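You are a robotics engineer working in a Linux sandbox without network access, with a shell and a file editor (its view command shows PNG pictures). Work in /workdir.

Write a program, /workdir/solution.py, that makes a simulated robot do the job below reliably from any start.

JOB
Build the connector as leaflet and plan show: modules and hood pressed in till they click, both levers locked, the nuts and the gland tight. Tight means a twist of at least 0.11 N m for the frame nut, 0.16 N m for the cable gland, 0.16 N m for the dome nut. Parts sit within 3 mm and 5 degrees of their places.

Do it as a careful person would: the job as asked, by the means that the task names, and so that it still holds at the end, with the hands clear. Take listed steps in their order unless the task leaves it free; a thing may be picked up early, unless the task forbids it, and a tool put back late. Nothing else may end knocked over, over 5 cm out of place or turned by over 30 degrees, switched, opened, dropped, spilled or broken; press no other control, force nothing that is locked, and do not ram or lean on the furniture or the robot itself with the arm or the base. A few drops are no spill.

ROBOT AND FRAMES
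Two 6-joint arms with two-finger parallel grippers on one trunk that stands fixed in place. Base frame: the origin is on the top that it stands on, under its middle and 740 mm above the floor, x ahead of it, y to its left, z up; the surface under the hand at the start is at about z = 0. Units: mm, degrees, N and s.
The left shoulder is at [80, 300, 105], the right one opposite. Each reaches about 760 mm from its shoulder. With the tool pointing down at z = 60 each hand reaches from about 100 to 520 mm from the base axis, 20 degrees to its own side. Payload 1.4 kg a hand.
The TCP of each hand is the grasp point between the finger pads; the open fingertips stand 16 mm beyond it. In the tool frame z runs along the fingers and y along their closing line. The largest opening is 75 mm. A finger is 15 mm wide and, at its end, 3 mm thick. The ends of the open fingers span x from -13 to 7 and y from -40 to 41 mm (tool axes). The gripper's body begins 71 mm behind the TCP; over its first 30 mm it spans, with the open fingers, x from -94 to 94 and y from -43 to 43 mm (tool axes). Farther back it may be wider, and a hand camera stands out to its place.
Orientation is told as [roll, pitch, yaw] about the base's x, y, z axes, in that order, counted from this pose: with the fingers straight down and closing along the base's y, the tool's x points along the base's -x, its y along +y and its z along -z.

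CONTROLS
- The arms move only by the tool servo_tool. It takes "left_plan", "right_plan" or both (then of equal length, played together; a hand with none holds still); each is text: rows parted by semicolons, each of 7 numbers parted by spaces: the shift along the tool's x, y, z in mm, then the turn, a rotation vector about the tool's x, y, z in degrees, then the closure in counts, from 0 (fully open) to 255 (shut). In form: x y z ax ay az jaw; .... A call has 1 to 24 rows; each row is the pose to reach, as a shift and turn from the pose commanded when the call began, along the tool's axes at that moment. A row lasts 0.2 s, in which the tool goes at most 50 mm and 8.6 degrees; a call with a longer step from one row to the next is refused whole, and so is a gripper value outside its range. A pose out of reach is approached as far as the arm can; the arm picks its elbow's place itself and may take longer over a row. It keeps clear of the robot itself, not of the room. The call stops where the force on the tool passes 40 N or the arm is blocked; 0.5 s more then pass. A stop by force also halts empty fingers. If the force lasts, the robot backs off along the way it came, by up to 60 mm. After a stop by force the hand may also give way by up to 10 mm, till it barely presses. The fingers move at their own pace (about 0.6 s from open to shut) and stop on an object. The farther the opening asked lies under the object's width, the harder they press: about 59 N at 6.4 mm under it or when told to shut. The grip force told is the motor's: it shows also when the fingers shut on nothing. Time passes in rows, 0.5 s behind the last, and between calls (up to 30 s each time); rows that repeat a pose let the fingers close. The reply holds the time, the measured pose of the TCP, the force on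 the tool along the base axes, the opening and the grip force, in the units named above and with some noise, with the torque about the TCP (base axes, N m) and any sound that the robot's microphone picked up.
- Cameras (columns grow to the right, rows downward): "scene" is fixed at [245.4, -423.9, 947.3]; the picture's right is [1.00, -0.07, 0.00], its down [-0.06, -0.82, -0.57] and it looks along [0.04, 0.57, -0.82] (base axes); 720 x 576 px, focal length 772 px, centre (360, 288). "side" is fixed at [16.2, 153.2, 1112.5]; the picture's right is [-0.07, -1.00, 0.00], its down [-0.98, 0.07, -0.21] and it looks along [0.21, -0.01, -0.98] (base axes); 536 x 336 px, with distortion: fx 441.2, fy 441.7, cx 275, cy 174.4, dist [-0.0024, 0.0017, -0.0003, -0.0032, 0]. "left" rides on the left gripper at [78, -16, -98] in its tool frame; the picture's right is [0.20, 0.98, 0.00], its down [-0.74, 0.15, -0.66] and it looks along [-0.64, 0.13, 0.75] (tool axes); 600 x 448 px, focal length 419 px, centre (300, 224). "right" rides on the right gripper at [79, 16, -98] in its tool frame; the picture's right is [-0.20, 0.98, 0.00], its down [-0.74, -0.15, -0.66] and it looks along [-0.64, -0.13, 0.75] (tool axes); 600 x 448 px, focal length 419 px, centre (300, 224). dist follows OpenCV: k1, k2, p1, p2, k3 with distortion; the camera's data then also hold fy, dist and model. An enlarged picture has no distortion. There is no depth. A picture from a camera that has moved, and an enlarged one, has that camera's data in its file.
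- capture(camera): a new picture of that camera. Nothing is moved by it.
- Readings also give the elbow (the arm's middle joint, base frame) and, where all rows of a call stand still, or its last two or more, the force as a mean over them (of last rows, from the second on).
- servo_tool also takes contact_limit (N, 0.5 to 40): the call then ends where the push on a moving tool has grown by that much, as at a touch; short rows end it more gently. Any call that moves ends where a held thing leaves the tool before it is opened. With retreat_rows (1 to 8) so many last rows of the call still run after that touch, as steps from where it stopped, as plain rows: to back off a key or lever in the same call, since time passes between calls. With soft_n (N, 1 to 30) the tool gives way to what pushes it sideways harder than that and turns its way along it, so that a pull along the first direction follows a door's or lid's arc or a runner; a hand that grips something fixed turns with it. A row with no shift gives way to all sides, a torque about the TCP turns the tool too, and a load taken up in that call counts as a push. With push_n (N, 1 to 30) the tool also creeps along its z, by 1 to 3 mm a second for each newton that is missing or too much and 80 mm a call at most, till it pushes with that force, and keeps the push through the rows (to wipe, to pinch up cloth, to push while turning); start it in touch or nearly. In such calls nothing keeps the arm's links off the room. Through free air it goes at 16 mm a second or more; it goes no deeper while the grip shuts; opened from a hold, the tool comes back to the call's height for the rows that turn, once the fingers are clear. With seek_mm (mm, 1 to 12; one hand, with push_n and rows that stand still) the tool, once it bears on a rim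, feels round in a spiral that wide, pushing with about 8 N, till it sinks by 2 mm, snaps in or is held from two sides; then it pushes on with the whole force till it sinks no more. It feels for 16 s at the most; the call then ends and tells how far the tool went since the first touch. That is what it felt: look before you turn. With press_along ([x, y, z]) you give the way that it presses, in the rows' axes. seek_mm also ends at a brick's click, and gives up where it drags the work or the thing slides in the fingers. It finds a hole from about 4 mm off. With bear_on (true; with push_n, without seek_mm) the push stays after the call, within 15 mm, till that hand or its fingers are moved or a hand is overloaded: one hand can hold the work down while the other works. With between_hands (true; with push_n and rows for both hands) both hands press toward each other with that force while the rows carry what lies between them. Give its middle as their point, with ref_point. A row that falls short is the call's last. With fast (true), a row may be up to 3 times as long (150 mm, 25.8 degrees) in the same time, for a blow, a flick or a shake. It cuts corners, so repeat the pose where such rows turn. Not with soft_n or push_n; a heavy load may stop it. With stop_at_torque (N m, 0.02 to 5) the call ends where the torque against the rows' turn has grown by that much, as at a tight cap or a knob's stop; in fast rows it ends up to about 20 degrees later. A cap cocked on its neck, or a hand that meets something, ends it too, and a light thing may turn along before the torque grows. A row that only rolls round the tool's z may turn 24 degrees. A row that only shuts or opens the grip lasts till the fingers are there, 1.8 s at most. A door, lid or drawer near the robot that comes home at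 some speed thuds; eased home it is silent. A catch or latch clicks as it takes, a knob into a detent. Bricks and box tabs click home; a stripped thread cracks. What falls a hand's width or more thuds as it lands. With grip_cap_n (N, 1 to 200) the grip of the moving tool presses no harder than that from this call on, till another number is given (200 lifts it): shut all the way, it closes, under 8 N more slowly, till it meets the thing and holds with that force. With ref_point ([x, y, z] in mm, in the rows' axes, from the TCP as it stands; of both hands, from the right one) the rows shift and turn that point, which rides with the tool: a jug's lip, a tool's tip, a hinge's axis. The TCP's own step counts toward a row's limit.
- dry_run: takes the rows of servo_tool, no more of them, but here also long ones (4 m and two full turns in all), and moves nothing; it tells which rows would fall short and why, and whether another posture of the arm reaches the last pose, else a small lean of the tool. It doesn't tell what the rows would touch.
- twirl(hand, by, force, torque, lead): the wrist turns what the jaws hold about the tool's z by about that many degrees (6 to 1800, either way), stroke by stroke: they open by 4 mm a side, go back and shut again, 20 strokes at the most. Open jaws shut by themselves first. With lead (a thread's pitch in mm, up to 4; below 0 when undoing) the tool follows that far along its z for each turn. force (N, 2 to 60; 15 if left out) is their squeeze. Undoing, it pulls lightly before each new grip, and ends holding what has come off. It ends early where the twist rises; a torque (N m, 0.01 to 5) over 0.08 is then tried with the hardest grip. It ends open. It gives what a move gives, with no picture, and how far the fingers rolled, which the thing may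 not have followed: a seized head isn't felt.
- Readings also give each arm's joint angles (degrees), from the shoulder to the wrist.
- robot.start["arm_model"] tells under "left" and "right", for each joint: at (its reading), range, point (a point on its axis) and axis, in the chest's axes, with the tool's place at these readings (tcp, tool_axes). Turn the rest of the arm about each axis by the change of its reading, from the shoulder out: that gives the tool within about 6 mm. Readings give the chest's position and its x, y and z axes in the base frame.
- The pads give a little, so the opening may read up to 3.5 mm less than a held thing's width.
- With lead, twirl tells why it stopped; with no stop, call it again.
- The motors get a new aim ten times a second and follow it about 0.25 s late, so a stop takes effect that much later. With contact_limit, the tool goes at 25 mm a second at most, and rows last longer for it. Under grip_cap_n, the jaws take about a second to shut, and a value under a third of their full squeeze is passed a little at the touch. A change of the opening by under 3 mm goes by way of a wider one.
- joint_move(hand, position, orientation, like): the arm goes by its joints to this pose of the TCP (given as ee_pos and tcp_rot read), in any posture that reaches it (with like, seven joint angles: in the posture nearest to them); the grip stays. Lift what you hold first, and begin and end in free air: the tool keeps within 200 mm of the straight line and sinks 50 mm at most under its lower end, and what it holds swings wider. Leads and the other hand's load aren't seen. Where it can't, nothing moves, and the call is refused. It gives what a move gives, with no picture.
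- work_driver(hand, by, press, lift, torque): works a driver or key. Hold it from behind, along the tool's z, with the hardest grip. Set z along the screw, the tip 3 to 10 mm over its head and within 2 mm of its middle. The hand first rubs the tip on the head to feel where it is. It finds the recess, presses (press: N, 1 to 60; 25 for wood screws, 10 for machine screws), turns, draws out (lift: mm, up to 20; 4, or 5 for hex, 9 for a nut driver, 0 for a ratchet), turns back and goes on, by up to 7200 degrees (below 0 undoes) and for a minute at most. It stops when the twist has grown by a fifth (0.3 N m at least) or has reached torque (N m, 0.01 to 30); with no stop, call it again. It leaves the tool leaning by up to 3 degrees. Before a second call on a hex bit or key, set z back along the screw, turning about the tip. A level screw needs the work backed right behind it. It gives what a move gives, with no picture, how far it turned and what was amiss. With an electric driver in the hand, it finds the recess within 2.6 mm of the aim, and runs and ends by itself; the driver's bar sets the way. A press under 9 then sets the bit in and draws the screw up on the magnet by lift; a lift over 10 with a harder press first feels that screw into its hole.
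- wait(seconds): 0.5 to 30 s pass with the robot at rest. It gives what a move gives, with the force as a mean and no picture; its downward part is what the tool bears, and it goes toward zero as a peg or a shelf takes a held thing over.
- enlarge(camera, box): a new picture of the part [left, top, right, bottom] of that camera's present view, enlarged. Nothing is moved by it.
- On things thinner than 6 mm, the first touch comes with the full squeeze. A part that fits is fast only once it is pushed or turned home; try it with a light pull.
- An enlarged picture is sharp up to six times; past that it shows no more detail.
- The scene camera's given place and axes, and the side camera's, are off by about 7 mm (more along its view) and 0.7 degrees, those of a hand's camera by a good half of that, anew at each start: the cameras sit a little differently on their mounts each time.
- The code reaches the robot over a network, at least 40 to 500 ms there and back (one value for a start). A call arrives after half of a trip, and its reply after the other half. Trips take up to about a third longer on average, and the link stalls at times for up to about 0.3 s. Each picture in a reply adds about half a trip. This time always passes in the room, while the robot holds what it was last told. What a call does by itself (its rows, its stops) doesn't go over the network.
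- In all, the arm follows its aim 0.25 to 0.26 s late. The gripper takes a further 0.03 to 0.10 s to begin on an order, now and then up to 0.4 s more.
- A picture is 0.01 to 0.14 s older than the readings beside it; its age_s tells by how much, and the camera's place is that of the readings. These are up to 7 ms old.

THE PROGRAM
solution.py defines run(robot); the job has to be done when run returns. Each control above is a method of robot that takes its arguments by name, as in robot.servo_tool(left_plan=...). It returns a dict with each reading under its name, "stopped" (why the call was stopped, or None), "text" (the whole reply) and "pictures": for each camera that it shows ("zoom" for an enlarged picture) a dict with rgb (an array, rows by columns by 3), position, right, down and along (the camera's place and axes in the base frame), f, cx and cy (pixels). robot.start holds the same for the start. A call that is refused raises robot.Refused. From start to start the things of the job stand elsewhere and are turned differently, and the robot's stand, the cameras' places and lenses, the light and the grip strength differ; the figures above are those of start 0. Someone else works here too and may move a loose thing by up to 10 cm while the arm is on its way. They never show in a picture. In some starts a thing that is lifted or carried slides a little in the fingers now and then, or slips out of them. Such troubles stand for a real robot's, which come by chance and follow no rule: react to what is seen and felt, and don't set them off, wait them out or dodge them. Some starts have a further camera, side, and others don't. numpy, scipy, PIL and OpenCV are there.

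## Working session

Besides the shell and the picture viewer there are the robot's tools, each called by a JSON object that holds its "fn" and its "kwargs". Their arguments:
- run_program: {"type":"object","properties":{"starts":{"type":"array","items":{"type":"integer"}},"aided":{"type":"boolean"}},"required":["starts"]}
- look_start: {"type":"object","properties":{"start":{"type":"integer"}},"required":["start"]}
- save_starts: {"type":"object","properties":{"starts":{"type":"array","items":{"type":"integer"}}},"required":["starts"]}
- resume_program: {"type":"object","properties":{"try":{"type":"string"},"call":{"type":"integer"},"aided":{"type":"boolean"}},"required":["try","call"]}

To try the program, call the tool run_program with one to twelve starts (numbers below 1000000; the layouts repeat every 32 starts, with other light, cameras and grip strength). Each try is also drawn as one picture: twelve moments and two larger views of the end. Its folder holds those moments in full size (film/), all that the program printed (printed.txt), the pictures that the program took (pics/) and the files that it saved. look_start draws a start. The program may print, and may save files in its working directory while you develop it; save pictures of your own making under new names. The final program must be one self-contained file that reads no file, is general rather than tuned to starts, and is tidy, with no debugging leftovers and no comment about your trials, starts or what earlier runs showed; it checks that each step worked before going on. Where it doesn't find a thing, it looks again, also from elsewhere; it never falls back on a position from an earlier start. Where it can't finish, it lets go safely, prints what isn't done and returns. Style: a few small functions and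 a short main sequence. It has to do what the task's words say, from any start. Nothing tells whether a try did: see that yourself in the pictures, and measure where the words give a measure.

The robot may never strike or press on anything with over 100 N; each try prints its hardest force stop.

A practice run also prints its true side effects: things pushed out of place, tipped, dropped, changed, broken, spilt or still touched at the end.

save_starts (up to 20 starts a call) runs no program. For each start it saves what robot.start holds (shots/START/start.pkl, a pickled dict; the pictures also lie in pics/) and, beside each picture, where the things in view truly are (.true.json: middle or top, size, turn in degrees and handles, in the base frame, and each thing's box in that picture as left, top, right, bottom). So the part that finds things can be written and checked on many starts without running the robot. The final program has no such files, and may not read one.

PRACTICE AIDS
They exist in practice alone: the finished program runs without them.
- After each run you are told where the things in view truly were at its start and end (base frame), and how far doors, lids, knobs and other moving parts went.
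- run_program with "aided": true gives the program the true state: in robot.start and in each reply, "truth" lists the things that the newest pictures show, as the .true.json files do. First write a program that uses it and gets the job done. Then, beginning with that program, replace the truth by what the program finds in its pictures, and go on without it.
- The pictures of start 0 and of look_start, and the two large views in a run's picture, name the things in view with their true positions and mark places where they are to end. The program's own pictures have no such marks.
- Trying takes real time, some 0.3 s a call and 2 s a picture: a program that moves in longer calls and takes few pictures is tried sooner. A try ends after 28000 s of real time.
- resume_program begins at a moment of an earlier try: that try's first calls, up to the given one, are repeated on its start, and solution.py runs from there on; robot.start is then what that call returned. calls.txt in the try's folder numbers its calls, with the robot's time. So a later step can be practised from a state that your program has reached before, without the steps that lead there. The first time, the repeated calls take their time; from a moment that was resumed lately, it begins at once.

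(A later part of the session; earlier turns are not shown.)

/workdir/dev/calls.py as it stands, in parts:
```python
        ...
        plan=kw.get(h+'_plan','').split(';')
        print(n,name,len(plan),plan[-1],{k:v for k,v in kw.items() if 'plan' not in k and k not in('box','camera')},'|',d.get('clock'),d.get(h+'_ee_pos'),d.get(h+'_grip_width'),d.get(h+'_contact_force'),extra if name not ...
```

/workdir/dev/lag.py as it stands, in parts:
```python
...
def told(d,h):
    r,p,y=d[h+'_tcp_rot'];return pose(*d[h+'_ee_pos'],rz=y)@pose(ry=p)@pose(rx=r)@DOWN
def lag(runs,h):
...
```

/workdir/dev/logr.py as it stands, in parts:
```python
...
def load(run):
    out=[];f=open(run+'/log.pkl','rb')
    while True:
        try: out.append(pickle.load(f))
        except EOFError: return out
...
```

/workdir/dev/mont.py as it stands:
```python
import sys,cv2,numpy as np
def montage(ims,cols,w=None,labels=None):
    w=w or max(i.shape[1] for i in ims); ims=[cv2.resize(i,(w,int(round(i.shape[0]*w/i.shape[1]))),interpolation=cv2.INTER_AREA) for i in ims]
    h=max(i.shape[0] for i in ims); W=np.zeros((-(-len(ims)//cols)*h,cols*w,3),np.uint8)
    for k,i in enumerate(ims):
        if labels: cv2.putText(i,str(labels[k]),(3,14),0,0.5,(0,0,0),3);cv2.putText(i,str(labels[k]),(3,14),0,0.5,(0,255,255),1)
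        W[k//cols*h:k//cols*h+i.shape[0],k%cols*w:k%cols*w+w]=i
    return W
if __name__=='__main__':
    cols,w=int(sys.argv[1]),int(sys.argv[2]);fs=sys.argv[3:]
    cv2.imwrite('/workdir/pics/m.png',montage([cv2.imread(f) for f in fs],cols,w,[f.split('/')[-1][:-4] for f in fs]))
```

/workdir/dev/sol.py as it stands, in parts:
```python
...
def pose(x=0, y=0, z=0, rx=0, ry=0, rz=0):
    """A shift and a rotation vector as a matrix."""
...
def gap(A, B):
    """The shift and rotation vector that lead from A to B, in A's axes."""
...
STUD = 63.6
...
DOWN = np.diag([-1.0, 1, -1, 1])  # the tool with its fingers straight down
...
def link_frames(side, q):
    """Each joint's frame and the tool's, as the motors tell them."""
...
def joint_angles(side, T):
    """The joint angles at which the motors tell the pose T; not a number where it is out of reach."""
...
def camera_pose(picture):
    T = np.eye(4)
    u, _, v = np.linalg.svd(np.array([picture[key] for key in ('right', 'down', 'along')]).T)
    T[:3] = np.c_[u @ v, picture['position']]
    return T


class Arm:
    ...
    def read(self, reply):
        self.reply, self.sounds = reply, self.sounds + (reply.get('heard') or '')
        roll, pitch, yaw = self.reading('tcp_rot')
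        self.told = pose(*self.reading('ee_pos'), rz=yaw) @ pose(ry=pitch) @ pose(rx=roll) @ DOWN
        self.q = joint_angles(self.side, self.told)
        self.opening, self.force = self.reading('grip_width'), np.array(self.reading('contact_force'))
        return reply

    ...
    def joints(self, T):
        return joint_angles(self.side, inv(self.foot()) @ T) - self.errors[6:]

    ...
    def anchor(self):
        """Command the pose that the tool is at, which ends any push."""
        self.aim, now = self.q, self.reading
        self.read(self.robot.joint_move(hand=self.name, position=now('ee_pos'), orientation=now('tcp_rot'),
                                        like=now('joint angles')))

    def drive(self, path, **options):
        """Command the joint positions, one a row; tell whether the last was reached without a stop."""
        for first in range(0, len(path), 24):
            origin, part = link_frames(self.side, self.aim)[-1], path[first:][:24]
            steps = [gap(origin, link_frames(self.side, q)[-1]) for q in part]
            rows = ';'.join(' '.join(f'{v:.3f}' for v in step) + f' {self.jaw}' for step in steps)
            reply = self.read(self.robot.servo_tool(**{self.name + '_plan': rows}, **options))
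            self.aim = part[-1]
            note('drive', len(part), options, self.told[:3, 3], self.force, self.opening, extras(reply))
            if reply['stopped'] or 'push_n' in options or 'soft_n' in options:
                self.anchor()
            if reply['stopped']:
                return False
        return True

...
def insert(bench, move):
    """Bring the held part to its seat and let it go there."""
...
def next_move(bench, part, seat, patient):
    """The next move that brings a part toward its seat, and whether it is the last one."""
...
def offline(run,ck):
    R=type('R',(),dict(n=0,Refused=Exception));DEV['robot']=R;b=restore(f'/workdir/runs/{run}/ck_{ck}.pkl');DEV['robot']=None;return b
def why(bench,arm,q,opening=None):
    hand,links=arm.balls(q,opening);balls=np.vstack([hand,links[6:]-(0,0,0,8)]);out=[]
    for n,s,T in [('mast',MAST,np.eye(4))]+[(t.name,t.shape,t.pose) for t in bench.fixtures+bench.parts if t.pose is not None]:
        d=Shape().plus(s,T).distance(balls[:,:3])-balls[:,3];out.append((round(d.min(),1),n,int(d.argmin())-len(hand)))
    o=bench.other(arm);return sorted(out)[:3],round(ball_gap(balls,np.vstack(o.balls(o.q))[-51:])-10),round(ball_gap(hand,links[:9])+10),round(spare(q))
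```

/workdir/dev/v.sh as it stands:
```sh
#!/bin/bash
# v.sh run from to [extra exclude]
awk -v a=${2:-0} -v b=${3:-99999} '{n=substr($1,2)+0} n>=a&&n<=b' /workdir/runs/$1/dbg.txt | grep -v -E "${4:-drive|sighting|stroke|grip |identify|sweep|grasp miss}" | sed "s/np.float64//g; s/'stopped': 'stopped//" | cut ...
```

```bash
cd /workdir && dev/v.sh 042_start3 68 260 'drive|sighting|stroke|grip |grasp miss' | cut -c1-120 | sed 's/identify //' | awk 'NR<=140'
```

```text
#68 calibrated left 17 [0.46 -2.59 0.88 -0.18 -1.06 0.05 -0.29 1.62 -0.32 -0.21 3.08 -3.56] [293.0 -204.4 0.00]
#68 board leaflet 131.30 0.87 [2.68 2.10] [233.4 65.9 3.70 -0.00 0.13 6.09]
#68 board plan 286.70 0.81 [2.70 2.44] [254.8 -219.0 1.02 -0.36 0.65 -5.58]
#71 sweep [0.00 105.0 10.0] 2415 [38.8 -6.24 90.8 84.0 84.2 104.1]
#72 ['hood', 'frame'] [370.1 22.3 38.7] -> 0.49 frame -1.00
#73 ['hood', 'frame'] [384.3 25.7 13.2] -> 0.47 frame -1.00
#74 ['frame nut'] [418.3 -107.9 15.1] -> 0.80 frame nut 1.00
#75 ['air module'] [200.4 -301.2 21.5] -> 1.07 air module 1.00
#76 ['air module'] [182.9 -151.6 21.5] -> 1.06 air module 1.00
#77 ['signal module'] [170.0 -408.7 21.5] -> 0.62 signal module 1.00
#78 ['signal module'] [164.4 -366.5 21.5] -> 0.06 signal module -0.00
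#79 ['power module', 'dome nut'] [210.6 -160.8 21.5] -> 1.11 power module -0.00
#80 ['power module', 'dome nut'] [343.0 13.7 21.5] -> 0.53 power module -1.00
#81 ['power module', 'dome nut'] [86.6 -405.2 21.5] -> 0.69 power module -0.00
#82 ['power module', 'dome nut'] [372.0 0.28 21.5] -> 0.21 power module -1.00
#83 ['power module', 'dome nut'] [210.6 -164.7 13.3] -> 1.10 power module -0.00
#84 ['power module', 'dome nut'] [83.3 -415.6 13.3] -> 0.74 power module -1.00
#85 ['power module', 'dome nut'] [346.5 14.5 13.3] -> 0.48 power module -0.00
#86 ['power module', 'dome nut'] [372.2 3.77 13.3] -> 0.17 power module -0.00
#87 ['gland'] [386.1 26.4 18.0] -> 0.06 gland -0.00
#88 ['gland'] [360.4 16.8 18.0] -> 0.16 gland 0.01
#89 ['gland'] [400.4 5.89 18.0] -> 0.17 gland -0.01
#90 ['gland'] [414.5 32.8 18.0] -> 0.09 gland -1.00
#93 ['power module'] [208.7 -169.4 6.69] -> 0.95 power module 0.00
#97 ['signal module'] [168.9 -411.9 16.5] -> 0.75 signal module 1.00
#100 ['power module'] [333.8 21.2 17.8] -> 0.16 power module -1.00
#103 ['frame'] [370.7 25.8 11.2] -> 0.19 frame 1.00
#106 ['power module'] [335.2 24.2 15.3] -> 0.22 power module -0.00
#109 ['frame'] [370.8 25.8 11.1] -> 0.16 frame 1.00
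#112 sweep [90.0 -120.0 10.0] 1991 [-20.2 -12.0 99.7 79.2 69.8 75.5]
#113 ['bung'] [477.8 -379.7 23.4] -> 0.92 bung 1.00
#114 ['signal module'] [510.4 -452.7 21.5] -> 0.21 signal module -1.00
#115 ['power module', 'dome nut'] [495.1 -437.2 21.5] -> 0.99 power module 1.00
#118 sweep [-15.0 315.0 10.0] 1744 [-6.22 -20.0 117.8 82.4 45.2 54.5]
#119 ['hood', 'frame'] [294.1 5.06 38.7] -> 0.27 hood 0.72
#120 ['hood', 'frame'] [577.4 143.6 38.7] -> 0.19 hood 1.00
#121 ['hood', 'frame'] [407.4 26.5 38.7] -> 0.15 hood 1.00
#122 ['hood', 'frame'] [449.6 147.1 38.7] -> 0.29 frame 0.46
#123 ['hood', 'frame'] [612.2 142.3 13.2] -> 0.32 frame 0.02
#124 ['hood', 'frame'] [295.6 -8.25 13.2] -> 0.35 hood -0.01
#125 ['hood', 'frame'] [493.9 144.0 13.2] -> 0.20 frame 1.00
#126 ['hood', 'frame'] [168.2 44.0 13.2] -> 0.57 frame -0.01
#127 ['power module', 'dome nut'] [351.2 6.40 13.3] -> 0.18 dome nut 0.01
#128 ['power module', 'dome nut'] [556.1 120.7 13.3] -> 0.21 dome nut -0.00
#129 ['power module', 'dome nut'] [176.0 40.9 13.3] -> 0.55 power module 0.39
#130 ['power module', 'dome nut'] [165.8 60.7 13.3] -> 0.43 power module 0.01
#131 ['gland'] [170.0 78.8 18.0] -> 0.19 gland 1.00
#132 ['gland'] [168.1 53.1 18.0] -> 0.28 gland 0.39
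#133 ['gland'] [190.0 37.5 18.0] -> 0.27 gland 0.40
#134 ['gland'] [192.0 63.8 18.0] -> 0.22 gland -0.01
#138 ['frame'] [178.9 49.4 70.9] -> 0.49 frame 1.00
#141 ['hood'] [267.1 -0.64 30.0] -> 0.08 hood 1.00
#145 ['frame'] [541.1 166.7 72.7] -> 0.31 frame 0.72
#149 sweep [45.0 -330.0 10.0] 1375 [-61.3 0.85 89.7 76.3 65.3 114.6]
#150 ['power module', 'dome nut'] [307.7 -316.0 13.3] -> 0.38 power module -1.00
#151 ['power module', 'dome nut'] [280.9 -314.8 13.3] -> 0.38 power module -0.02
#152 ['gland'] [359.0 -513.9 18.0] -> 0.80 gland 1.00
#154 sweep [-150.0 150.0 10.0] 1107 [30.1 -55.8 129.3 79.9 58.2 101.2]
#155 ['hood', 'frame'] [159.9 48.2 38.7] -> 0.62 frame 1.00
#156 ['hood', 'frame'] [440.3 44.1 13.2] -> 0.18 hood 1.00
#157 ['hood', 'frame'] [245.2 95.7 13.2] -> 0.13 frame 1.00
#158 ['hood', 'frame'] [168.9 64.7 13.2] -> 0.62 frame 1.00
#159 ['hood', 'frame'] [190.0 -31.0 13.2] -> 0.48 frame 1.00
#160 ['power module', 'dome nut'] [362.1 64.6 13.3] -> 0.20 dome nut -0.01
#161 ['power module', 'dome nut'] [188.0 -0.69 13.3] -> 0.46 power module -0.04
#162 ['power module', 'dome nut'] [174.4 53.9 13.3] -> 0.47 power module -0.18
#163 ['power module', 'dome nut'] [182.7 20.8 13.3] -> 0.50 power module -0.13
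#167 ['frame'] [169.5 57.1 9.40] -> 0.51 frame 1.00
#170 ['frame'] [166.3 74.3 8.82] -> 0.49 frame 1.00
#173 ['frame'] [183.4 -8.83 8.31] -> 0.62 frame 1.00
#176 sweep [-165.0 -345.0 10.0] 920 [-41.1 -41.0 122.2 84.4 119.5 -93.0]
#179 sweep [60.0 480.0 10.0] 704 [-40.8 -29.5 123.2 76.6 46.2 68.7]
#180 ['frame nut'] [246.7 296.9 15.1] -> 0.76 frame nut 1.00
#183 sweep [105.0 -45.0 10.0] 515 [-16.3 3.29 86.1 84.6 62.4 97.9]
#184 ['signal module'] [343.7 -188.5 21.5] -> 1.08 signal module 1.00
#185 ['power module', 'dome nut'] [401.3 -215.4 13.3] -> 0.84 dome nut 1.00
#187 sweep [-225.0 330.0 10.0] 436 [52.3 6.37 98.5 67.8 42.4 94.2]
#189 sweep [150.0 -405.0 10.0] 344 [-58.4 4.27 97.0 51.5 58.3 103.1]
#191 sweep [-195.0 -435.0 10.0] 215 [-92.3 -11.3 100.2 73.3 75.0 93.7]
#195 sweep [15.0 495.0 10.0] 134 [-17.8 -31.7 113.4 82.4 67.6 76.4]
#199 sweep [-195.0 300.0 10.0] 120 [115.2 -20.5 101.7 80.6 127.5 -104.7]
#201 sweep [30.0 -105.0 10.0] 91 [12.8 -32.8 113.8 84.6 108.7 -97.9]
#204 sweep [135.0 420.0 10.0] 84 [12.0 -7.18 80.0 83.3 76.9 105.5]
#207 sweep [-285.0 -480.0 10.0] 61 [-71.1 -1.01 97.0 78.5 122.9 -75.6]
#207 sweep [255.0 -240.0 10.0] 36 False
#209 sweep [135.0 -450.0 10.0] 35 [-24.8 8.68 93.0 56.7 125.1 -110.3]
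#211 sweep [135.0 -195.0 10.0] 23 [7.78 -10.2 106.0 71.7 121.4 -88.9]
#214 sweep [-285.0 -180.0 10.0] 19 [77.5 27.6 61.2 56.5 49.3 69.9]
#216 sweep [-30.0 -60.0 10.0] 13 [59.7 35.8 49.0 68.1 62.5 96.3]
#218 sweep [0.00 540.0 10.0] 12 [-46.4 -46.8 123.4 83.7 58.3 79.4]
#221 sweep [60.0 75.0 10.0] 9 [11.7 -4.43 92.1 84.0 67.1 61.6]
#223 sweep [-240.0 -465.0 10.0] 8 [-101.7 -3.08 92.5 75.3 72.0 84.1]
#224 ['hood', 'frame'] [9.03 -432.2 38.7] -> 0.05 frame 1.00
#224 sweep [255.0 -120.0 10.0] 3 False
#224 sweep [225.0 165.0 10.0] 2 False
#224 sweep [240.0 15.0 10.0] 1 False
#226 sweep [30.0 -15.0 10.0] 2373 [-39.1 -18.1 115.9 83.8 48.0 108.5]
#227 ['hood', 'frame'] [292.7 83.1 38.7] -> 0.75 hood 1.00
#227 CHECKPOINT 00 clock 496.20 cpu 106.81
#227 move frame True frame right (36.7, 46.7) 0.10 0.00 [293.0 -204.4 59.5]
#231 part frame 0.77 0.88 [1.69 1.00 2.22 0.54 0.38 -0.04]
#239 gripped 36.70 36.70 [0.79 0.87 1.65 -0.08 0.33 -0.00] [-0.40 -0.50 0.20]
#242 load frame 0.61 [0.02 -0.57 -0.95 -3.25 -0.00 0.02] 36.70
#242 work 0.83 [0.67 -0.63 0.03 0.23 -0.09 -0.16]
#246 load frame 0.65 [0.02 1.12 0.09 3.89 -0.05 0.07] 36.70
#246 work 0.81 [1.35 -0.63 0.14 0.07 -0.53 -0.26]
#252 lower 13.17 15.92 [-0.71 -0.30 15.9 -0.27 -0.09 0.14] [-2.50 -1.90 4.80]
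#253 lower 7.33 11.84 [-0.22 -1.82 11.8 -0.49 -0.28 0.04] [-2.30 -0.70 7.80]
#256 seek 9.88 [-0.70 -0.72 9.88 -2.77 -1.25 1.13] [-2.60 -3.20 -2.30]
#257 lower 1.50 9.41 [-0.12 -0.86 9.41 -2.58 -1.35 0.94] [2.00 2.50 6.90]
#260 seek 11.03 [-0.19 -1.30 11.0 -0.66 -2.07 0.78] [-3.20 -1.70 -1.50]
```

```bash
cd /workdir && R=runs/042_start12; python3 dev/mont.py 3 600 $R/s0114_part.jpg $R/s0123_load.jpg $R/s0127_load.jpg $R/s0140_load.jpg $R/s0143_load.jpg $R/s0152_seated.jpg
```

```text
(no output)
```

View /workdir/pics/m.png

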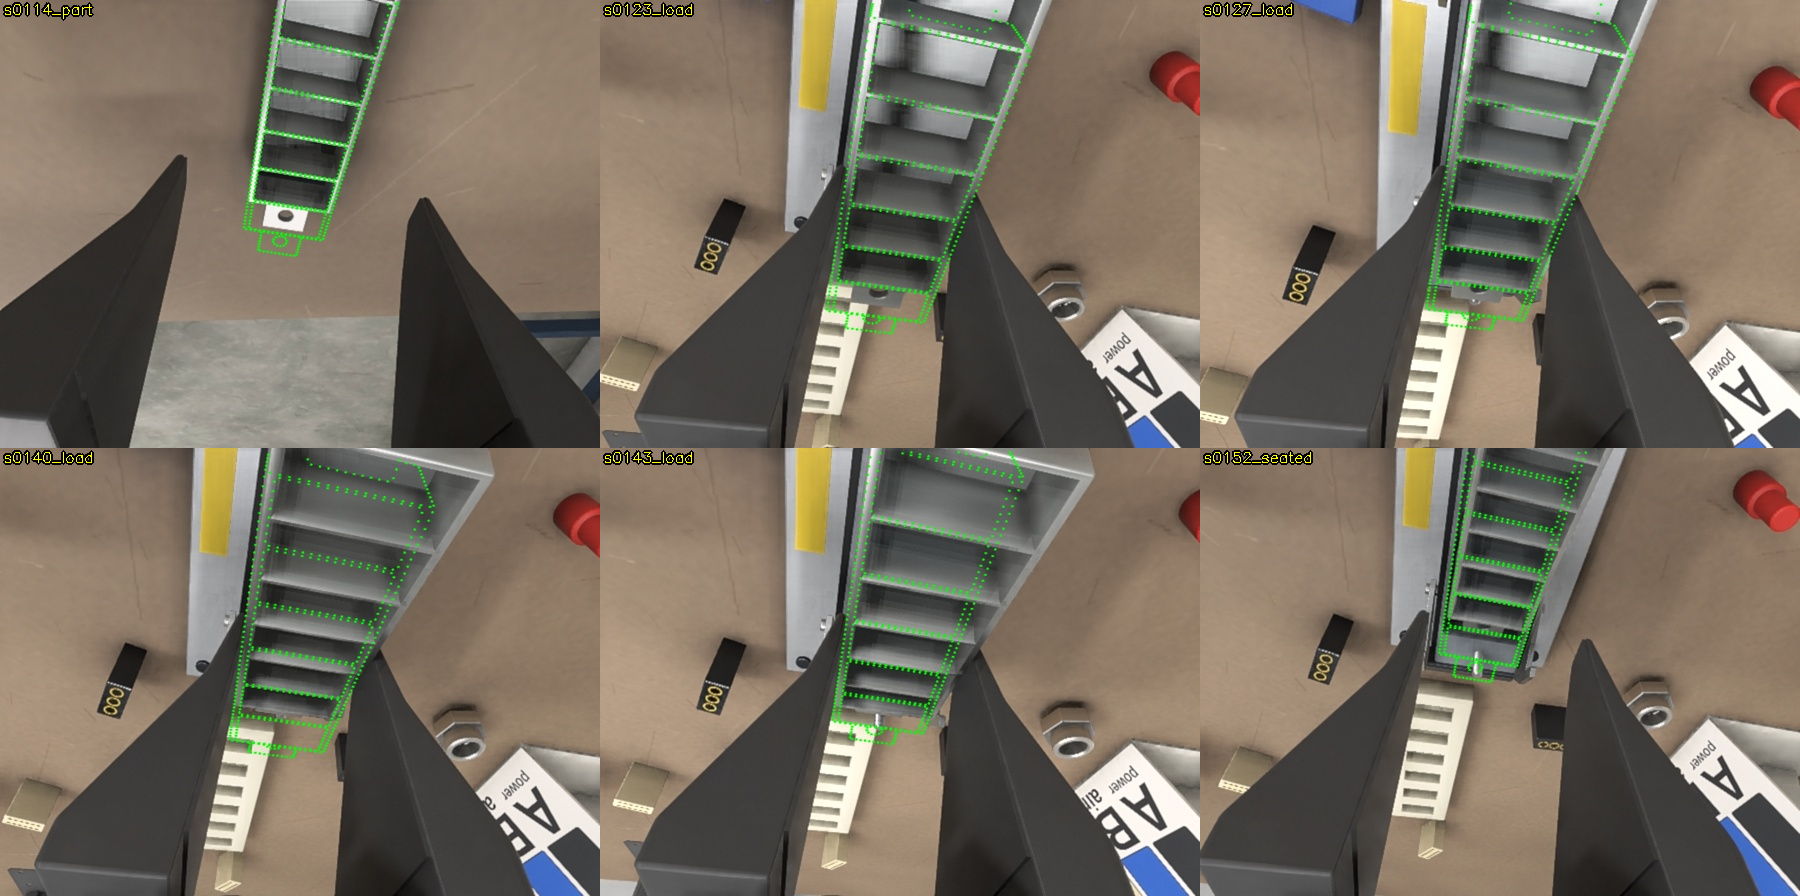

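```bash
cd /workdir && dev/v.sh 042_start5 90 | grep -v -E 'work|lower'; echo; dev/v.sh 042_start15 60 | grep -v -E 'work|lower' | head -40; echo; dev/v.sh 042_start0 | grep -B22 -A8 TROUBLE | grep -v -E ' work|lower'
```

```text
#112 CHECKPOINT 00 clock 208.50 cpu 38.69
#112 move frame True frame left (36.7, 46.7) 9.35 9.00 [286.6 -10.4 59.5]
#115 part frame 0.78 0.92 [2.45 2.75 -0.12 0.16 -0.73 0.32]
#123 gripped 36.90 36.70 [0.00 -0.26 1.05 -0.01 0.06 0.34] [0.40 1.30 0.30]
#126 load frame 0.53 [0.19 0.41 0.04 -0.08 0.01 -0.28] 36.90
#130 load frame 0.51 [-0.02 -0.43 -0.40 -0.29 -0.03 0.05] 36.90
#141 seated frame 0.73 [0.48 0.00 0.66 -0.12 0.52 -0.02]
#141 CHECKPOINT 01 clock 242.10 cpu 40.66
#141 move frame nut True frame nut left (16, 26) 9.23 9.00 [287.8 53.2 75.0]
#144 part frame nut 0.46 0.56 [-0.11 -0.31 0.24 -0.37 0.54 0.14]
#153 gripped 14.60 16 [-0.35 -0.60 -0.34 0.12 -0.05 -0.34] [1.00 0.70 1.20]
#156 load frame nut 0.68 [-0.24 -0.18 -0.85 -0.20 0.28 0.00] 14.40
#160 load frame nut 0.67 [0.03 0.05 -0.09 -0.04 0.10 0.00] 14.40
#169 seated frame nut 0.62 [-0.16 0.40 4.84 -0.30 -0.09 -0.13]
#169 arc left 26
#172 seated frame nut 0.60 [-0.19 0.49 4.56 -0.32 -0.06 0.06]
#265 screwed 6.21 True
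#270 seated frame nut 0.57 [-0.17 0.37 -0.20 -0.22 -0.03 -0.17]
#270 CHECKPOINT 02 clock 485.10 cpu 44.45
#270 move frame nut True frame nut left (16, 26) 17.70 18.00 [285.4 -73.9 75.0]
#273 part frame nut 0.56 0.71 [-3.08 0.33 -0.13 0.36 -0.24 -0.35]
#282 gripped 14.90 16 [-0.01 -0.40 0.47 0.01 -0.06 -0.34] [1.90 -0.50 0.70]
#285 load frame nut 0.69 [0.61 0.09 -0.14 0.01 0.08 0.01] 14.90
#289 load frame nut 0.68 [0.13 0.04 -0.11 0.02 0.04 0.01] 14.90
#297 seated frame nut 0.62 [-0.01 0.49 3.53 -0.36 -0.24 -0.03]
#297 arc right 26
#297 arc right 26
#297 arc right 26
#297 arc right 26
#297 arc right 26
#297 arc right 26

#89 CHECKPOINT 00 clock 151.80 cpu 33.13
#89 move frame True frame right (36.7, 46.7) 0.94 0.00 [350.2 -227.6 59.5]
#92 part frame 0.73 0.79 [-2.28 0.16 1.18 0.49 0.37 -0.12]
#100 gripped 36.70 36.70 [1.05 -0.60 0.06 0.17 0.18 0.03] [0.20 -1.00 -0.40]
#103 load frame 0.59 [-0.14 0.80 -0.16 0.11 0.39 -0.18] 36.70
#107 load frame 0.59 [0.03 -0.41 0.12 -0.82 0.06 0.19] 36.70
#117 seated frame 0.75 [-0.68 -0.18 0.66 0.29 -0.53 -0.01]
#117 CHECKPOINT 01 clock 186.90 cpu 35.13
#117 move frame nut True frame nut right (16, 26) 9.58 9.00 [304.9 -183.0 75.0]
#120 part frame nut 0.57 0.71 [0.81 0.10 -0.31 -0.22 0.30 1.32]
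#127 gripped 14.80 16 [1.34 -0.40 0.74 0.13 0.26 -0.04] [-0.40 -1.00 -0.50]
#130 load frame nut 0.66 [0.41 0.48 1.21 0.01 -0.03 0.01] 14.80
#134 load frame nut 0.67 [0.21 0.14 -0.23 -0.07 -0.07 0.01] 14.80
#141 seated frame nut 0.63 [0.27 0.06 4.21 -0.03 0.21 0.59]
#141 arc right 26
#144 seated frame nut 0.64 [0.30 0.05 4.35 0.06 0.22 -0.13]
#239 screwed 6.21 True
#244 seated frame nut 0.64 [0.27 0.03 -0.05 0.03 0.15 -0.07]
#244 CHECKPOINT 02 clock 439.50 cpu 38.31
#244 move frame nut True frame nut right (16, 26) 0.46 0.00 [395.5 -272.3 75.0]
#245 TROUBLE no free way for the right arm
#245 move frame nut True frame nut right (16, 26) 0.46 0.00 [395.5 -272.3 75.0]
#246 TROUBLE no free way for the right arm
#246 move frame nut True frame nut right (16, 26) 0.46 0.00 [395.5 -272.3 75.0]
#247 TROUBLE no free way for the right arm
#247 move frame nut True frame nut right (16, 26) 0.46 0.00 [395.5 -272.3 75.0]
#248 TROUBLE no free way for the right arm
#248 move frame nut True frame nut right (16, 26) 0.46 0.00 [395.5 -272.3 75.0]
#249 TROUBLE no free way for the right arm
#249 move frame nut True frame nut right (16, 26) 0.46 0.00 [395.5 -272.3 75.0]
#250 TROUBLE no free way for the right arm

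#585 part signal module 0.55 0.75 [0.89 0.14 -0.51 0.32 0.29 0.01]
#594 gripped 29.70 30.60 [-0.89 -0.05 -0.88 -0.44 -0.16 -0.17] [0.60 0.20 0.10]
#597 load signal module 0.53 [-0.40 0.10 0.61 0.41 -1.13 -0.14] 29.70
#601 load signal module 0.56 [-0.35 0.20 -0.12 0.24 -0.34 0.03] 29.70
#614 seated signal module 0.51 [-0.02 0.10 12.2 -0.68 0.02 0.25]
#617 seated signal module 0.50 [0.01 -0.14 12.2 0.26 0.75 -0.28]
#622 pressed [-12.3 -2.68 1.38 2.21 -6.13 -1.29] [-0.90 -1.30 13.3] 
#626 seated signal module 0.52 [0.07 0.31 6.36 -0.90 0.66 -0.55]
#631 pressed [-9.97 -2.01 1.30 2.00 -5.83 -0.98] [-1.50 -4.00 14.4] 
#635 seated signal module 0.49 [-0.11 -0.05 11.7 -0.68 -0.72 0.57]
#640 pressed [-8.89 -1.82 1.37 2.25 -5.32 -0.82] [-0.70 -1.60 13.1] 
#641 TROUBLE the signal module does not click in
#644 seated signal module 0.48 [-0.11 -0.02 12.0 0.04 -0.83 -0.16]
#649 pressed [-8.09 -1.68 1.54 1.71 -5.04 -0.81] [-1.30 -2.80 13.5] 
#653 seated signal module 0.55 [0.08 0.21 4.38 -0.83 0.31 0.12]
#658 pressed [-5.80 -0.96 0.21 1.69 -4.53 -0.42] [-1.30 -3.20 13.0] 
#662 seated signal module 0.54 [-0.02 0.24 4.14 -0.75 0.49 0.01]
#667 pressed [-5.12 -0.25 0.44 1.89 -4.79 -0.85] [-0.30 -4.60 12.1] 
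#668 TROUBLE the signal module does not click in
#671 seated signal module 0.47 [0.06 0.10 11.9 0.06 -0.66 -1.02]
#676 pressed [0.50 2.98 2.14 1.21 -3.09 -0.49] [-0.90 -4.30 13.3] snap
#677 CHECKPOINT 09 clock 1048.60 cpu 84.81
#677 move air module True air module left (30.6, 40.6) 27.35 27.00 [275.2 113.2 71.0]
#681 part air module 0.67 0.91 [2.02 -0.34 0.91 -0.18 0.60 0.17]
#691 gripped 30.10 30.60 [0.37 -0.69 -1.22 -0.27 0.02 -0.09] [-6.70 6.50 -0.30]
#694 load air module 0.55 [-1.21 -0.31 -0.43 0.05 -1.58 -0.12] 30.10
```

```bash
cd /workdir && R=runs/042_start0; dev/v.sh 042_start0 612 632 xxx;  dev/v.sh 042_start0 671 677 xxx; python3 dev/mont.py 3 560 $R/s0617_seated.jpg $R/s0626_seated.jpg $R/s0635_seated.jpg $R/s0653_seated.jpg $R/s0671_seated.jpg $R/s0614_seated.jpg; python3 - <<'E'
import sys;sys.path.insert(0,'/workdir/dev')
from logr import *
for n,name,kw,d,tag in load('/workdir/runs/042_start0'):
    if n in (614,617,622,626,635,644,653,662,671,676,677) and 'truth' in d: print(n,[(t['centre'],t.get('tilt')) for t in d['truth'] if 'signal' in t['name']],d.get('left_joint angles'))
E
```

```text
#612 drive 1 {} [280.0 137.5 119.5] [-1.10 -0.80 -1.00] 40.80 {}
#613 drive 3 {} [281.7 113.9 154.8] [1.00 3.40 0.90] 40.80 {}
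#614 work 0.43 [1.78 0.63 0.64 0.25 -0.60 -0.24]
#614 seated signal module 0.51 [-0.02 0.10 12.2 -0.68 0.02 0.25]
#615 drive 1 {} [281.3 112.8 175.5] [-5.40 -8.70 -5.00] 40.80 {}
#616 drive 1 {} [280.8 113.0 175.1] [0.10 -1.20 0.00] 50.00 {}
#617 work 0.57 [-0.48 0.66 0.72 -0.02 0.21 -0.01]
#617 seated signal module 0.50 [0.01 -0.14 12.2 0.26 0.75 -0.28]
#618 drive 1 {} [281.3 113.2 174.4] [3.40 5.10 3.50] 0.20 {}
#619 drive 3 {} [278.2 138.7 139.1] [-1.20 -1.90 -0.10] 0.20 {}
#620 drive 1 {} [278.9 137.4 135.1] [-3.20 -6.50 -3.20] 0.20 {}
#621 drive 1 {} [279.4 136.9 135.6] [5.10 7.70 3.70] 0.20 {}
#622 drive 8 {'contact_limit': 22} [281.5 148.4 127.4] [-0.90 -1.30 13.3] 0.20 {}
#622 pressed [-12.3 -2.68 1.38 2.21 -6.13 -1.29] [-0.90 -1.30 13.3] 
#623 drive 6 {} [276.7 109.6 143.6] [-4.60 -7.60 -3.20] 0.20 {}
#624 drive 2 {} [281.5 115.7 165.9] [-4.70 -4.50 -4.50] 0.20 {}
#625 drive 1 {} [281.0 115.4 169.0] [-0.80 -1.30 -1.10] 49.60 {}
#626 work 0.56 [1.30 0.19 0.83 -0.04 0.18 -0.12]
#626 seated signal module 0.52 [0.07 0.31 6.36 -0.90 0.66 -0.55]
#627 drive 1 {} [282.4 115.2 168.1] [-3.30 -6.00 -4.30] 0.00 {}
#628 drive 3 {} [280.7 136.4 137.4] [2.30 1.50 3.40] 0.00 {}
#629 drive 1 {} [281.0 136.2 129.3] [-3.10 -3.60 -2.20] 0.00 {}
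#630 drive 1 {} [281.3 136.6 129.6] [1.10 3.20 1.00] 0.00 {}
#631 drive 8 {'contact_limit': 28} [282.6 145.9 126.4] [-1.50 -4.00 14.4] 0.00 {}
#631 pressed [-9.97 -2.01 1.30 2.00 -5.83 -0.98] [-1.50 -4.00 14.4] 
#632 drive 6 {} [276.4 110.8 145.4] [-0.90 0.10 -0.20] 0.00 {}
#671 work 0.51 [1.26 -0.51 1.25 0.04 -0.29 -0.28]
#671 seated signal module 0.47 [0.06 0.10 11.9 0.06 -0.66 -1.02]
#672 drive 1 {} [279.9 113.3 171.3] [-1.80 -2.70 -1.10] 0.00 {}
#673 drive 3 {} [281.4 136.0 139.3] [-1.20 -3.90 0.70] 0.00 {}
#674 drive 1 {} [280.3 136.0 136.0] [4.20 6.50 2.80] 0.00 {}
#675 drive 1 {} [279.5 134.5 132.9] [4.30 7.60 3.20] 0.00 {}
#676 drive 8 {'contact_limit': 22} [276.7 136.3 120.8] [-0.90 -4.30 13.3] 0.00 {'heard': 'snap'}
#676 pressed [0.50 2.98 2.14 1.21 -3.09 -0.49] [-0.90 -4.30 13.3] snap
#677 drive 6 {} [280.2 115.2 148.7] [-4.00 -4.60 -2.60] 0.00 {}
#677 CHECKPOINT 09 clock 1048.60 cpu 84.81
#677 move air module True air module left (30.6, 40.6) 27.35 27.00 [275.2 113.2 71.0]
614 [([283.0, 149.0, 78.0], 0), ([283.0, 131.0, 90.0], 1)] None
617 [([283.0, 149.0, 78.0], 0), ([283.0, 131.0, 90.0], 1)] None
622 [([283.0, 149.0, 78.0], 1), ([284.0, 133.0, 84.0], 7)] [0.0, -12.2, 0.0, 62.3, 45.1, 90.1, 0.1]
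626 [([283.0, 149.0, 78.0], 1), ([283.0, 131.0, 84.0], 2)] None
635 [([283.0, 149.0, 78.0], 0), ([283.0, 131.0, 84.0], 3)] None
644 [([283.0, 149.0, 78.0], 0), ([283.0, 132.0, 83.0], 2)] None
653 [([283.0, 149.0, 78.0], 0), ([283.0, 132.0, 82.0], 1)] None
662 [([283.0, 149.0, 78.0], 0), ([283.0, 132.0, 82.0], 1)] None
671 [([283.0, 149.0, 78.0], 0), ([283.0, 132.0, 81.0], 2)] None
676 [([283.0, 149.0, 78.0], 0), ([283.0, 132.0, 78.0], 2)] [0.0, -12.2, 0.0, 62.3, 45.1, 90.0, 0.1]
677 [([283.0, 149.0, 78.0], 0), ([283.0, 132.0, 78.0], 1)] [0.0, -12.2, 0.0, 62.3, 45.1, 90.0, 0.1]
```

View /workdir/pics/m.png

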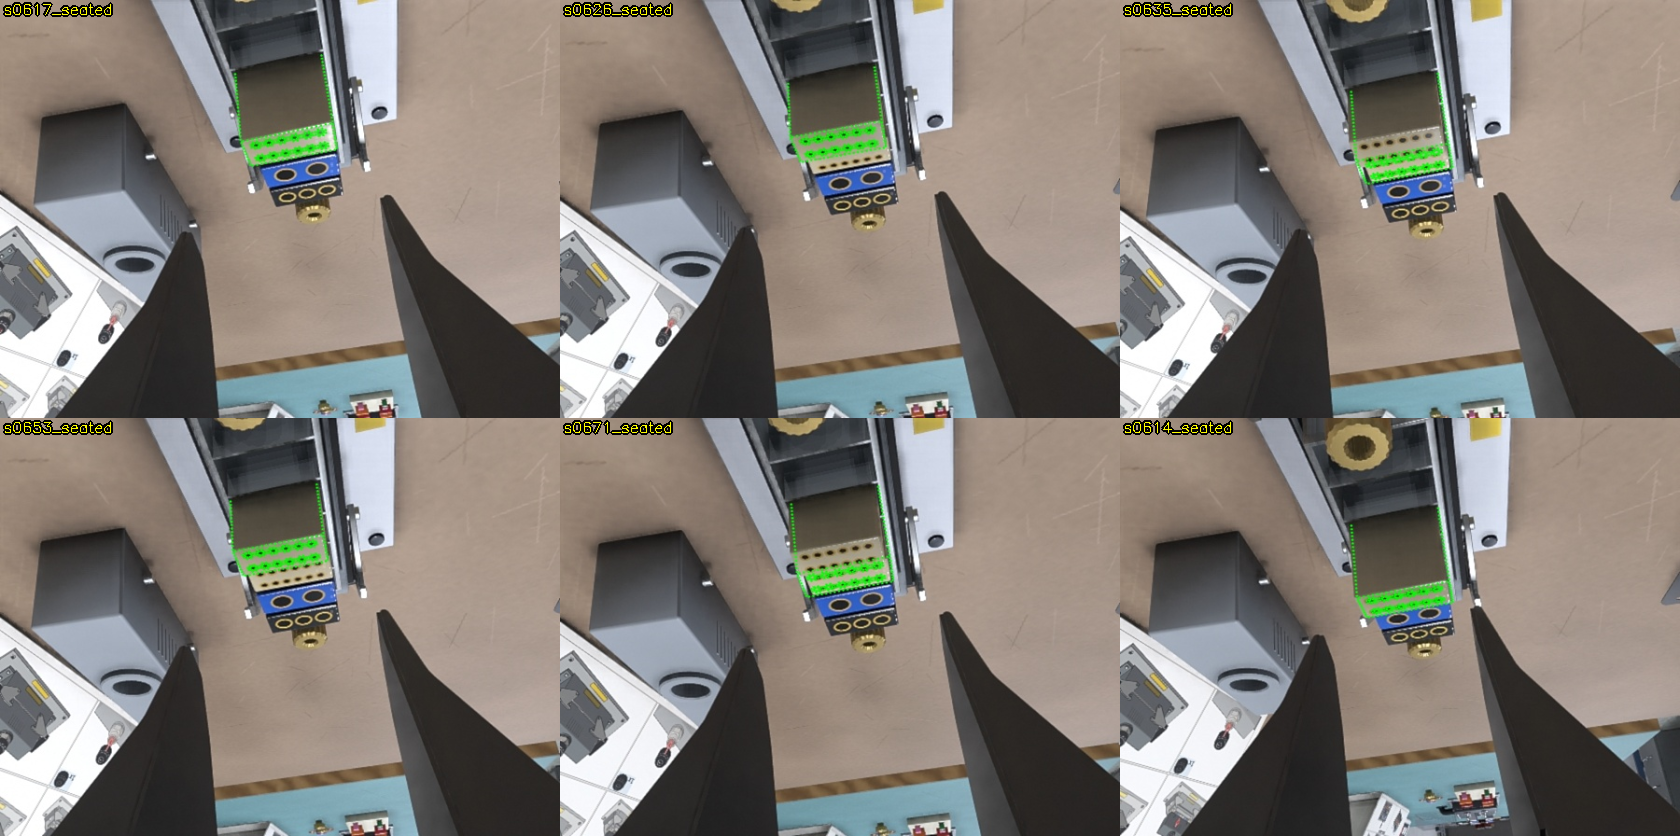

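```bash
cd /workdir && cat > dev/stiff.py <<'E'
import sys;sys.path.insert(0,'/workdir/dev')
from sol import *
from logr import load
def told(d,h):
    r,p,y=d[h+'_tcp_rot'];return pose(*d[h+'_ee_pos'],rz=y)@pose(ry=p)@pose(rx=r)@DOWN
def jac(side,q):
    T=link_frames(side,q)[-1];J=[]
    for k in range(6):
        dq=np.zeros(6);dq[k]=.01;g=gap(T,link_frames(side,q+dq)[-1])/.01
        J.append(np.r_[T[:3,:3]@g[:3]*180/np.pi/1000,T[:3,:3]@g[3:]])
    return np.array(J).T
for run in sys.argv[1:]:
  cmd={};R={'left':[],'right':[]}
  for n,name,kw,d,tag in load('/workdir/runs/'+run):
    if name=='start': cmd={h:told(d,h) for h in R}
    if name=='joint_move': h=kw['hand'];r,p,y=kw['orientation'];cmd[h]=pose(*kw['position'],rz=y)@pose(ry=p)@pose(rx=r)@DOWN
    if name=='servo_tool':
        h='left' if 'left_plan' in kw else 'right';side=1 if h=='left' else -1
        cmd[h]=cmd[h]@pose(*map(float,kw[h+'_plan'].split(';')[-1].split()[:6]))
        if d['stopped'] or 'push_n' in kw: continue
        q=joint_angles(side,told(d,h));dq=joint_angles(side,cmd[h])-q
        R[h].append(np.r_[dq,-jac(side,q).T@np.r_[d[h+'_contact_force'],d[h+'_ft_torque']]])
  for h in R:
    A=np.array(R[h]);A=A[~np.isnan(A).any(1)]
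    print(run,h,len(A),' | '.join('%.3f r%.2f sd%.2f mx%.1f'%(np.polyfit(A[:,k],A[:,6+k],1)[0],np.corrcoef(A[:,k],A[:,6+k])[0,1],A[:,k].std(),abs(A[:,k]).max()) for k in range(6)))
  if run==sys.argv[1]:
    import matplotlib;matplotlib.use('Agg');import matplotlib.pyplot as plt
    f,ax=plt.subplots(2,3,figsize=(12,7))
    for h in R:
        A=np.array(R[h])
        for k in range(6): ax.flat[k].plot(A[:,k],A[:,6+k],'.',ms=3)
    plt.savefig('/workdir/pics/m.png')
E
python3 dev/stiff.py 042_start0 042_start12 041_start2 042_start3 2>&1 | tail -12
```

```text
042_start0 left 748 0.244 r0.17 sd0.18 mx0.7 | 0.418 r0.27 sd0.34 mx2.1 | 1.173 r0.49 sd0.42 mx2.1 | -0.037 r-0.03 sd0.53 mx4.1 | 0.169 r0.40 sd0.33 mx3.6 | 0.041 r0.14 sd0.32 mx2.1
042_start0 right 111 0.423 r0.17 sd0.16 mx0.5 | 1.367 r0.85 sd1.05 mx4.4 | 0.992 r0.49 sd0.85 mx2.5 | -0.288 r-0.14 sd0.53 mx2.5 | 0.054 r0.09 sd0.23 mx0.8 | 0.080 r0.15 sd0.23 mx0.7
Traceback (most recent call last):
  File "/workdir/dev/stiff.py", line 27, in <module>
    import matplotlib;matplotlib.use('Agg');import matplotlib.pyplot as plt
    ^^^^^^^^^^^^^^^^^
ModuleNotFoundError: No module named 'matplotlib'
```

```bash
cd /workdir && python3 - <<'E'
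s=open('dev/stiff.py').read()
s=s[:s.index("  for h in R:\n    A=np.array(R[h]);A")]
s=s.replace("        R[h].append(","        if norm(d[h+'_contact_force'])>11 and abs(dq).max()>2: print(n,h[0],np.round(dq,1),np.round(-jac(side,q).T@np.r_[d[h+'_contact_force'],d[h+'_ft_torque']],2),d[h+'_contact_force'])\n        R[h].append(")
open('dev/stiff.py','w').write(s)
E
python3 dev/stiff.py 042_start0 042_start12 042_start3 2>&1 | tail -42
```

```text
348 l [-0.   3.5  4.1 -3.6  1.1 -0.1] [-0.01  4.91  5.39 -0.63  0.16  0.  ] [0.4, 0.1, 23.9]
349 l [-0.1  3.5  4.1 -3.7  1.2 -0.2] [ 0.08  5.08  5.53 -0.6   0.17  0.  ] [0.2, 0.4, 24.3]
350 l [-0.   3.4  4.1 -3.8  1.3 -0.2] [-0.24  4.84  5.02 -0.81  0.35  0.  ] [-0.4, -1.0, 23.1]
351 l [ 0.1  4.   4.3 -4.4  1.4  0. ] [-0.13  5.68  6.28 -0.58  0.36 -0.13] [0.7, -0.8, 27.2]
373 l [ 0.3  1.6  2.5 -2.1  0.1 -0.1] [ 0.04  2.76  3.37 -0.08  0.09 -0.12] [1.4, 0.1, 13.7]
374 l [ 0.5  3.3  4.  -3.1  0.2  0.1] [ 0.19  4.47  4.65 -0.8  -0.01  0.05] [-0.9, 0.7, 21.6]
375 l [ 0.2  3.4  4.1 -3.3 -0.1  0.1] [ 0.37  4.61  5.51 -0.34 -0.16  0.14] [1.4, 2.4, 23.2]
377 l [ 0.3  3.9  3.8 -3.2 -0.3  0.3] [-0.04  4.82  4.9  -0.95  0.15 -0.1 ] [-0.8, -0.8, 23.2]
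378 l [ 0.1  3.7  4.  -3.4 -0.6  0.2] [ 0.47  4.8   4.98 -0.92 -0.23  0.05] [-1.0, 1.7, 23.4]
379 l [ 0.1  3.5  4.  -3.5 -0.5  0.4] [ 0.25  4.51  4.44 -0.96 -0.07  0.07] [-1.6, 0.8, 21.4]
380 l [ 0.2  3.6  4.1 -3.6 -0.4  0.5] [ 0.37  4.98  5.44 -0.67 -0.11  0.  ] [0.1, 1.5, 24.2]
381 l [ 0.2  3.6  4.  -3.6 -0.5  0.2] [ 0.47  5.05  5.58 -0.6  -0.21  0.08] [0.2, 2.2, 24.5]
382 l [ 0.2  3.9  4.6 -4.6 -0.5  0. ] [ 0.43  5.47  5.7  -0.95 -0.18  0.07] [-1.0, 1.7, 26.4]
389 l [ 0.1  3.7  3.5 -2.8  0.3 -0. ] [-0.08  4.53  5.21 -0.44  0.23 -0.1 ] [1.1, -0.4, 22.4]
390 l [ 0.1  3.8  3.4 -2.8  0.4 -0.2] [-0.05  4.5   5.18 -0.42  0.09  0.04] [0.9, 0.2, 22.2]
392 l [ 0.3  4.   3.6 -3.2  0.5  0. ] [ 0.22  5.04  5.58 -0.63 -0.02  0.  ] [0.1, 0.9, 24.6]
393 l [ 0.   4.   3.7 -3.5  0.3 -0.1] [ 0.39  5.01  5.73 -0.4  -0.12  0.  ] [0.6, 1.7, 24.3]
394 l [-0.   3.7  3.7 -3.4  0.1  0. ] [ 0.05  4.62  4.64 -1.13  0.03  0.09] [-1.5, 0.1, 22.9]
395 l [ 0.   4.1  3.5 -3.4  0.1  0.2] [ 0.05  5.26  6.07 -0.42  0.19 -0.09] [1.2, 0.2, 25.7]
396 l [-0.1  4.   3.7 -3.5 -0.1  0.1] [ 0.14  4.73  5.18 -0.75 -0.07  0.11] [-0.2, 0.9, 23.5]
397 l [-0.2  4.1  4.3 -4.5 -0.2  0.1] [ 0.09  5.18  5.54 -0.99 -0.04  0.06] [-0.6, 0.4, 25.9]
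403 l [-0.1  1.3  2.  -2.8  0.1 -0.1] [-0.11  2.35  2.99 -0.06  0.15 -0.05] [2.0, -0.1, 12.1]
404 l [-0.1  2.7  3.7 -3.5  0.2  0.1] [ 0.08  4.51  4.99 -0.56  0.05 -0.07] [0.6, 0.2, 22.0]
405 l [-0.   3.3  3.6 -3.4  0.4  0.2] [-0.16  4.73  5.03 -0.72  0.25 -0.08] [0.1, -0.9, 22.8]
407 l [ 0.1  3.5  4.  -4.   0.5  0. ] [ 0.02  4.71  4.99 -0.81  0.05  0.05] [-0.3, 0.2, 23.0]
408 l [-0.1  3.6  4.  -3.9  0.5 -0. ] [ 0.07  4.88  5.31 -0.72  0.03  0.05] [0.1, 0.5, 23.9]
409 l [ 0.2  3.8  3.8 -3.8  0.6  0.1] [ 0.07  4.84  5.75 -0.38  0.1  -0.08] [1.9, 0.5, 24.3]
410 l [ 0.2  3.5  3.9 -3.8  0.7  0.1] [ 0.02  4.96  5.07 -1.03  0.16 -0.01] [-0.9, -0.2, 24.2]
411 l [-0.   3.7  3.7 -3.9  0.7 -0.2] [ 0.18  5.57  5.89 -0.94  0.05  0.04] [-0.6, 0.7, 27.1]
412 l [ 0.2  4.1  4.2 -4.7  0.9  0.1] [-0.06  5.57  6.28 -0.61  0.24 -0.06] [1.0, -0.2, 27.3]
433 l [-0.   2.   2.4 -1.6  0.4  0.1] [ 0.19  2.78  2.59 -0.75 -0.13  0.15] [-1.9, 0.8, 13.2]
434 l [-0.1  3.6  3.9 -2.8  0.4 -0.1] [ 0.17  4.75  5.23 -0.5   0.08 -0.02] [0.2, 0.7, 22.7]
435 l [ 0.2  3.5  4.  -3.   0.7  0. ] [-0.07  4.91  5.37 -0.66  0.21 -0.03] [0.4, -0.2, 23.9]
437 l [ 0.1  3.7  3.7 -2.9  0.5  0. ] [ 0.29  4.89  5.7  -0.4  -0.03  0.01] [1.2, 1.5, 24.2]
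438 l [-0.   3.7  3.9 -3.   0.3  0. ] [-0.08  5.01  5.84 -0.31  0.22 -0.02] [1.7, 0.1, 24.4]
439 l [-0.1  3.6  4.1 -3.1  0.   0.1] [ 0.23  4.64  4.74 -0.89 -0.02  0.04] [-1.2, 0.7, 22.3]
440 l [-0.   3.3  4.3 -3.3  0.3  0.3] [ 0.22  4.82  5.44 -0.51  0.01  0.06] [0.7, 1.3, 23.6]
441 l [ 0.1  3.6  4.1 -3.2  0.4  0.2] [ 0.06  4.76  4.83 -0.85  0.22 -0.1 ] [-1.0, -0.4, 22.5]
442 l [ 0.1  4.   4.4 -4.   0.4  0.1] [ 0.17  5.51  6.19 -0.52  0.03 -0.02] [0.6, 0.8, 26.6]
448 l [-0.   0.8  2.3 -2.3  0.2  0.1] [ 0.15  2.51  3.25  0.05 -0.05  0.07] [1.9, 1.4, 12.7]
449 l [ 0.2  2.8  3.2 -2.5  0.6  0.3] [-0.21  3.67  3.92 -0.54  0.25 -0.11] [0.1, -1.2, 17.7]
450 l [ 0.2  3.   3.8 -3.1  0.7  0.3] [ 0.08  4.34  4.41 -0.79  0.08  0.01] [-0.9, 0.1, 20.6]
```

```bash
cd /workdir && cat > /tmp/t.py <<'E'
import sys;sys.path.insert(0,'/workdir/dev')
from sol import *
b=offline('042_start15','02')
part=[p for p in b.parts if p.name=='frame nut' and p.seat is None][0]
move,last=next_move(b,part,pose(0,-STUD,70),True)
arm=move.arm;T=part.pose@move.grasp
print(part.pose[:3,3],arm.q.round())
for h in (0,45,95,145):
  q=arm.joints(T@pose(z=-h));print(q.round(),why(b,arm,q,26),why(b,arm,q,52))
q=arm.joints(T@pose(z=-45))
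for k in (6,12,20,30): print(why(b,arm,q+k*np.array((0,-1,-.3,0,0,0)),52))
for k in (6,12,20,30): print(why(b,arm,q+k*np.array((-1,0,0,0,0,0)),52))
E
python3 /tmp/t.py
```

```text
[ -4.48 -92.08   0.03] [25.  1. 98. 74. 92.  6.]
[119.  -9. 136.  53.  91. -92.] ([(np.float64(4.8), 'frame nut', -280), (np.float64(8.9), 'table', -281), (np.float64(10.2), 'mast', -115)], 286, 106, 26) ([(np.float64(2.4), 'mast', -115), (np.float64(8.8), 'table', -281), (np.float64(17.7), 'frame nut', -280)], 286, 93, 26)
[119. -13. 128.  65.  91. -92.] ([(np.float64(16.4), 'mast', -31), (np.float64(28.9), 'frame nut', -282), (np.float64(53.9), 'table', -281)], 286, 108, 23) ([(np.float64(11.0), 'mast', -75), (np.float64(28.9), 'frame nut', -276), (np.float64(53.8), 'table', -281)], 286, 95, 23)
[119. -14. 118.  77.  91. -92.] ([(np.float64(18.4), 'mast', -31), (np.float64(78.9), 'frame nut', -281), (np.float64(82.0), 'air module', -2)], 287, 120, 11) ([(np.float64(10.7), 'mast', -31), (np.float64(78.9), 'frame nut', -282), (np.float64(82.0), 'air module', -2)], 287, 107, 11)
[118. -13. 105.  88.  91. -92.] ([(np.float64(19.5), 'mast', -31), (np.float64(82.0), 'air module', -2), (np.float64(82.0), 'air module', -2)], 288, 131, 0) ([(np.float64(6.7), 'mast', -31), (np.float64(82.0), 'air module', -2), (np.float64(82.0), 'air module', -2)], 288, 118, 0)
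([(np.float64(11.1), 'mast', -31), (np.float64(54.3), 'frame nut', -281), (np.float64(79.3), 'table', -281)], 289, 104, 23)
([(np.float64(9.8), 'mast', -31), (np.float64(82.0), 'air module', -2), (np.float64(82.0), 'air module', -2)], 295, 112, 23)
([(np.float64(17.9), 'mast', -271), (np.float64(82.0), 'air module', -2), (np.float64(82.0), 'air module', -2)], 302, 123, 23)
([(np.float64(27.6), 'mast', -271), (np.float64(82.0), 'air module', -2), (np.float64(82.0), 'air module', -2)], 307, 135, 23)
([(np.float64(-1.4), 'mast', -31), (np.float64(29.0), 'frame nut', -281), (np.float64(54.0), 'table', -281)], 282, 95, 23)
([(np.float64(3.1), 'mast', -37), (np.float64(35.2), 'frame nut', -264), (np.float64(54.2), 'table', -281)], 271, 95, 23)
([(np.float64(4.1), 'mast', -45), (np.float64(49.5), 'frame nut', -232), (np.float64(54.4), 'table', -281)], 266, 95, 23)
([(np.float64(4.7), 'mast', -51), (np.float64(54.7), 'table', -281), (np.float64(71.0), 'frame nut', -202)], 272, 95, 23)
```

```bash
cd /workdir && R=runs/042_start3; python3 dev/mont.py 4 450 $R/s0071_sweep.jpg $R/s0072_identify.jpg $R/s0084_identify.jpg $R/s0118_sweep.jpg $R/s0119_identify.jpg $R/s0126_identify.jpg $R/s0154_sweep.jpg $R/s0155_identify.jpg $R/s0167_identify.jpg $R/s0173_identify.jpg $R/s0226_sweep.jpg $R/s0227_identify.jpg
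```

```text
(no output)
```

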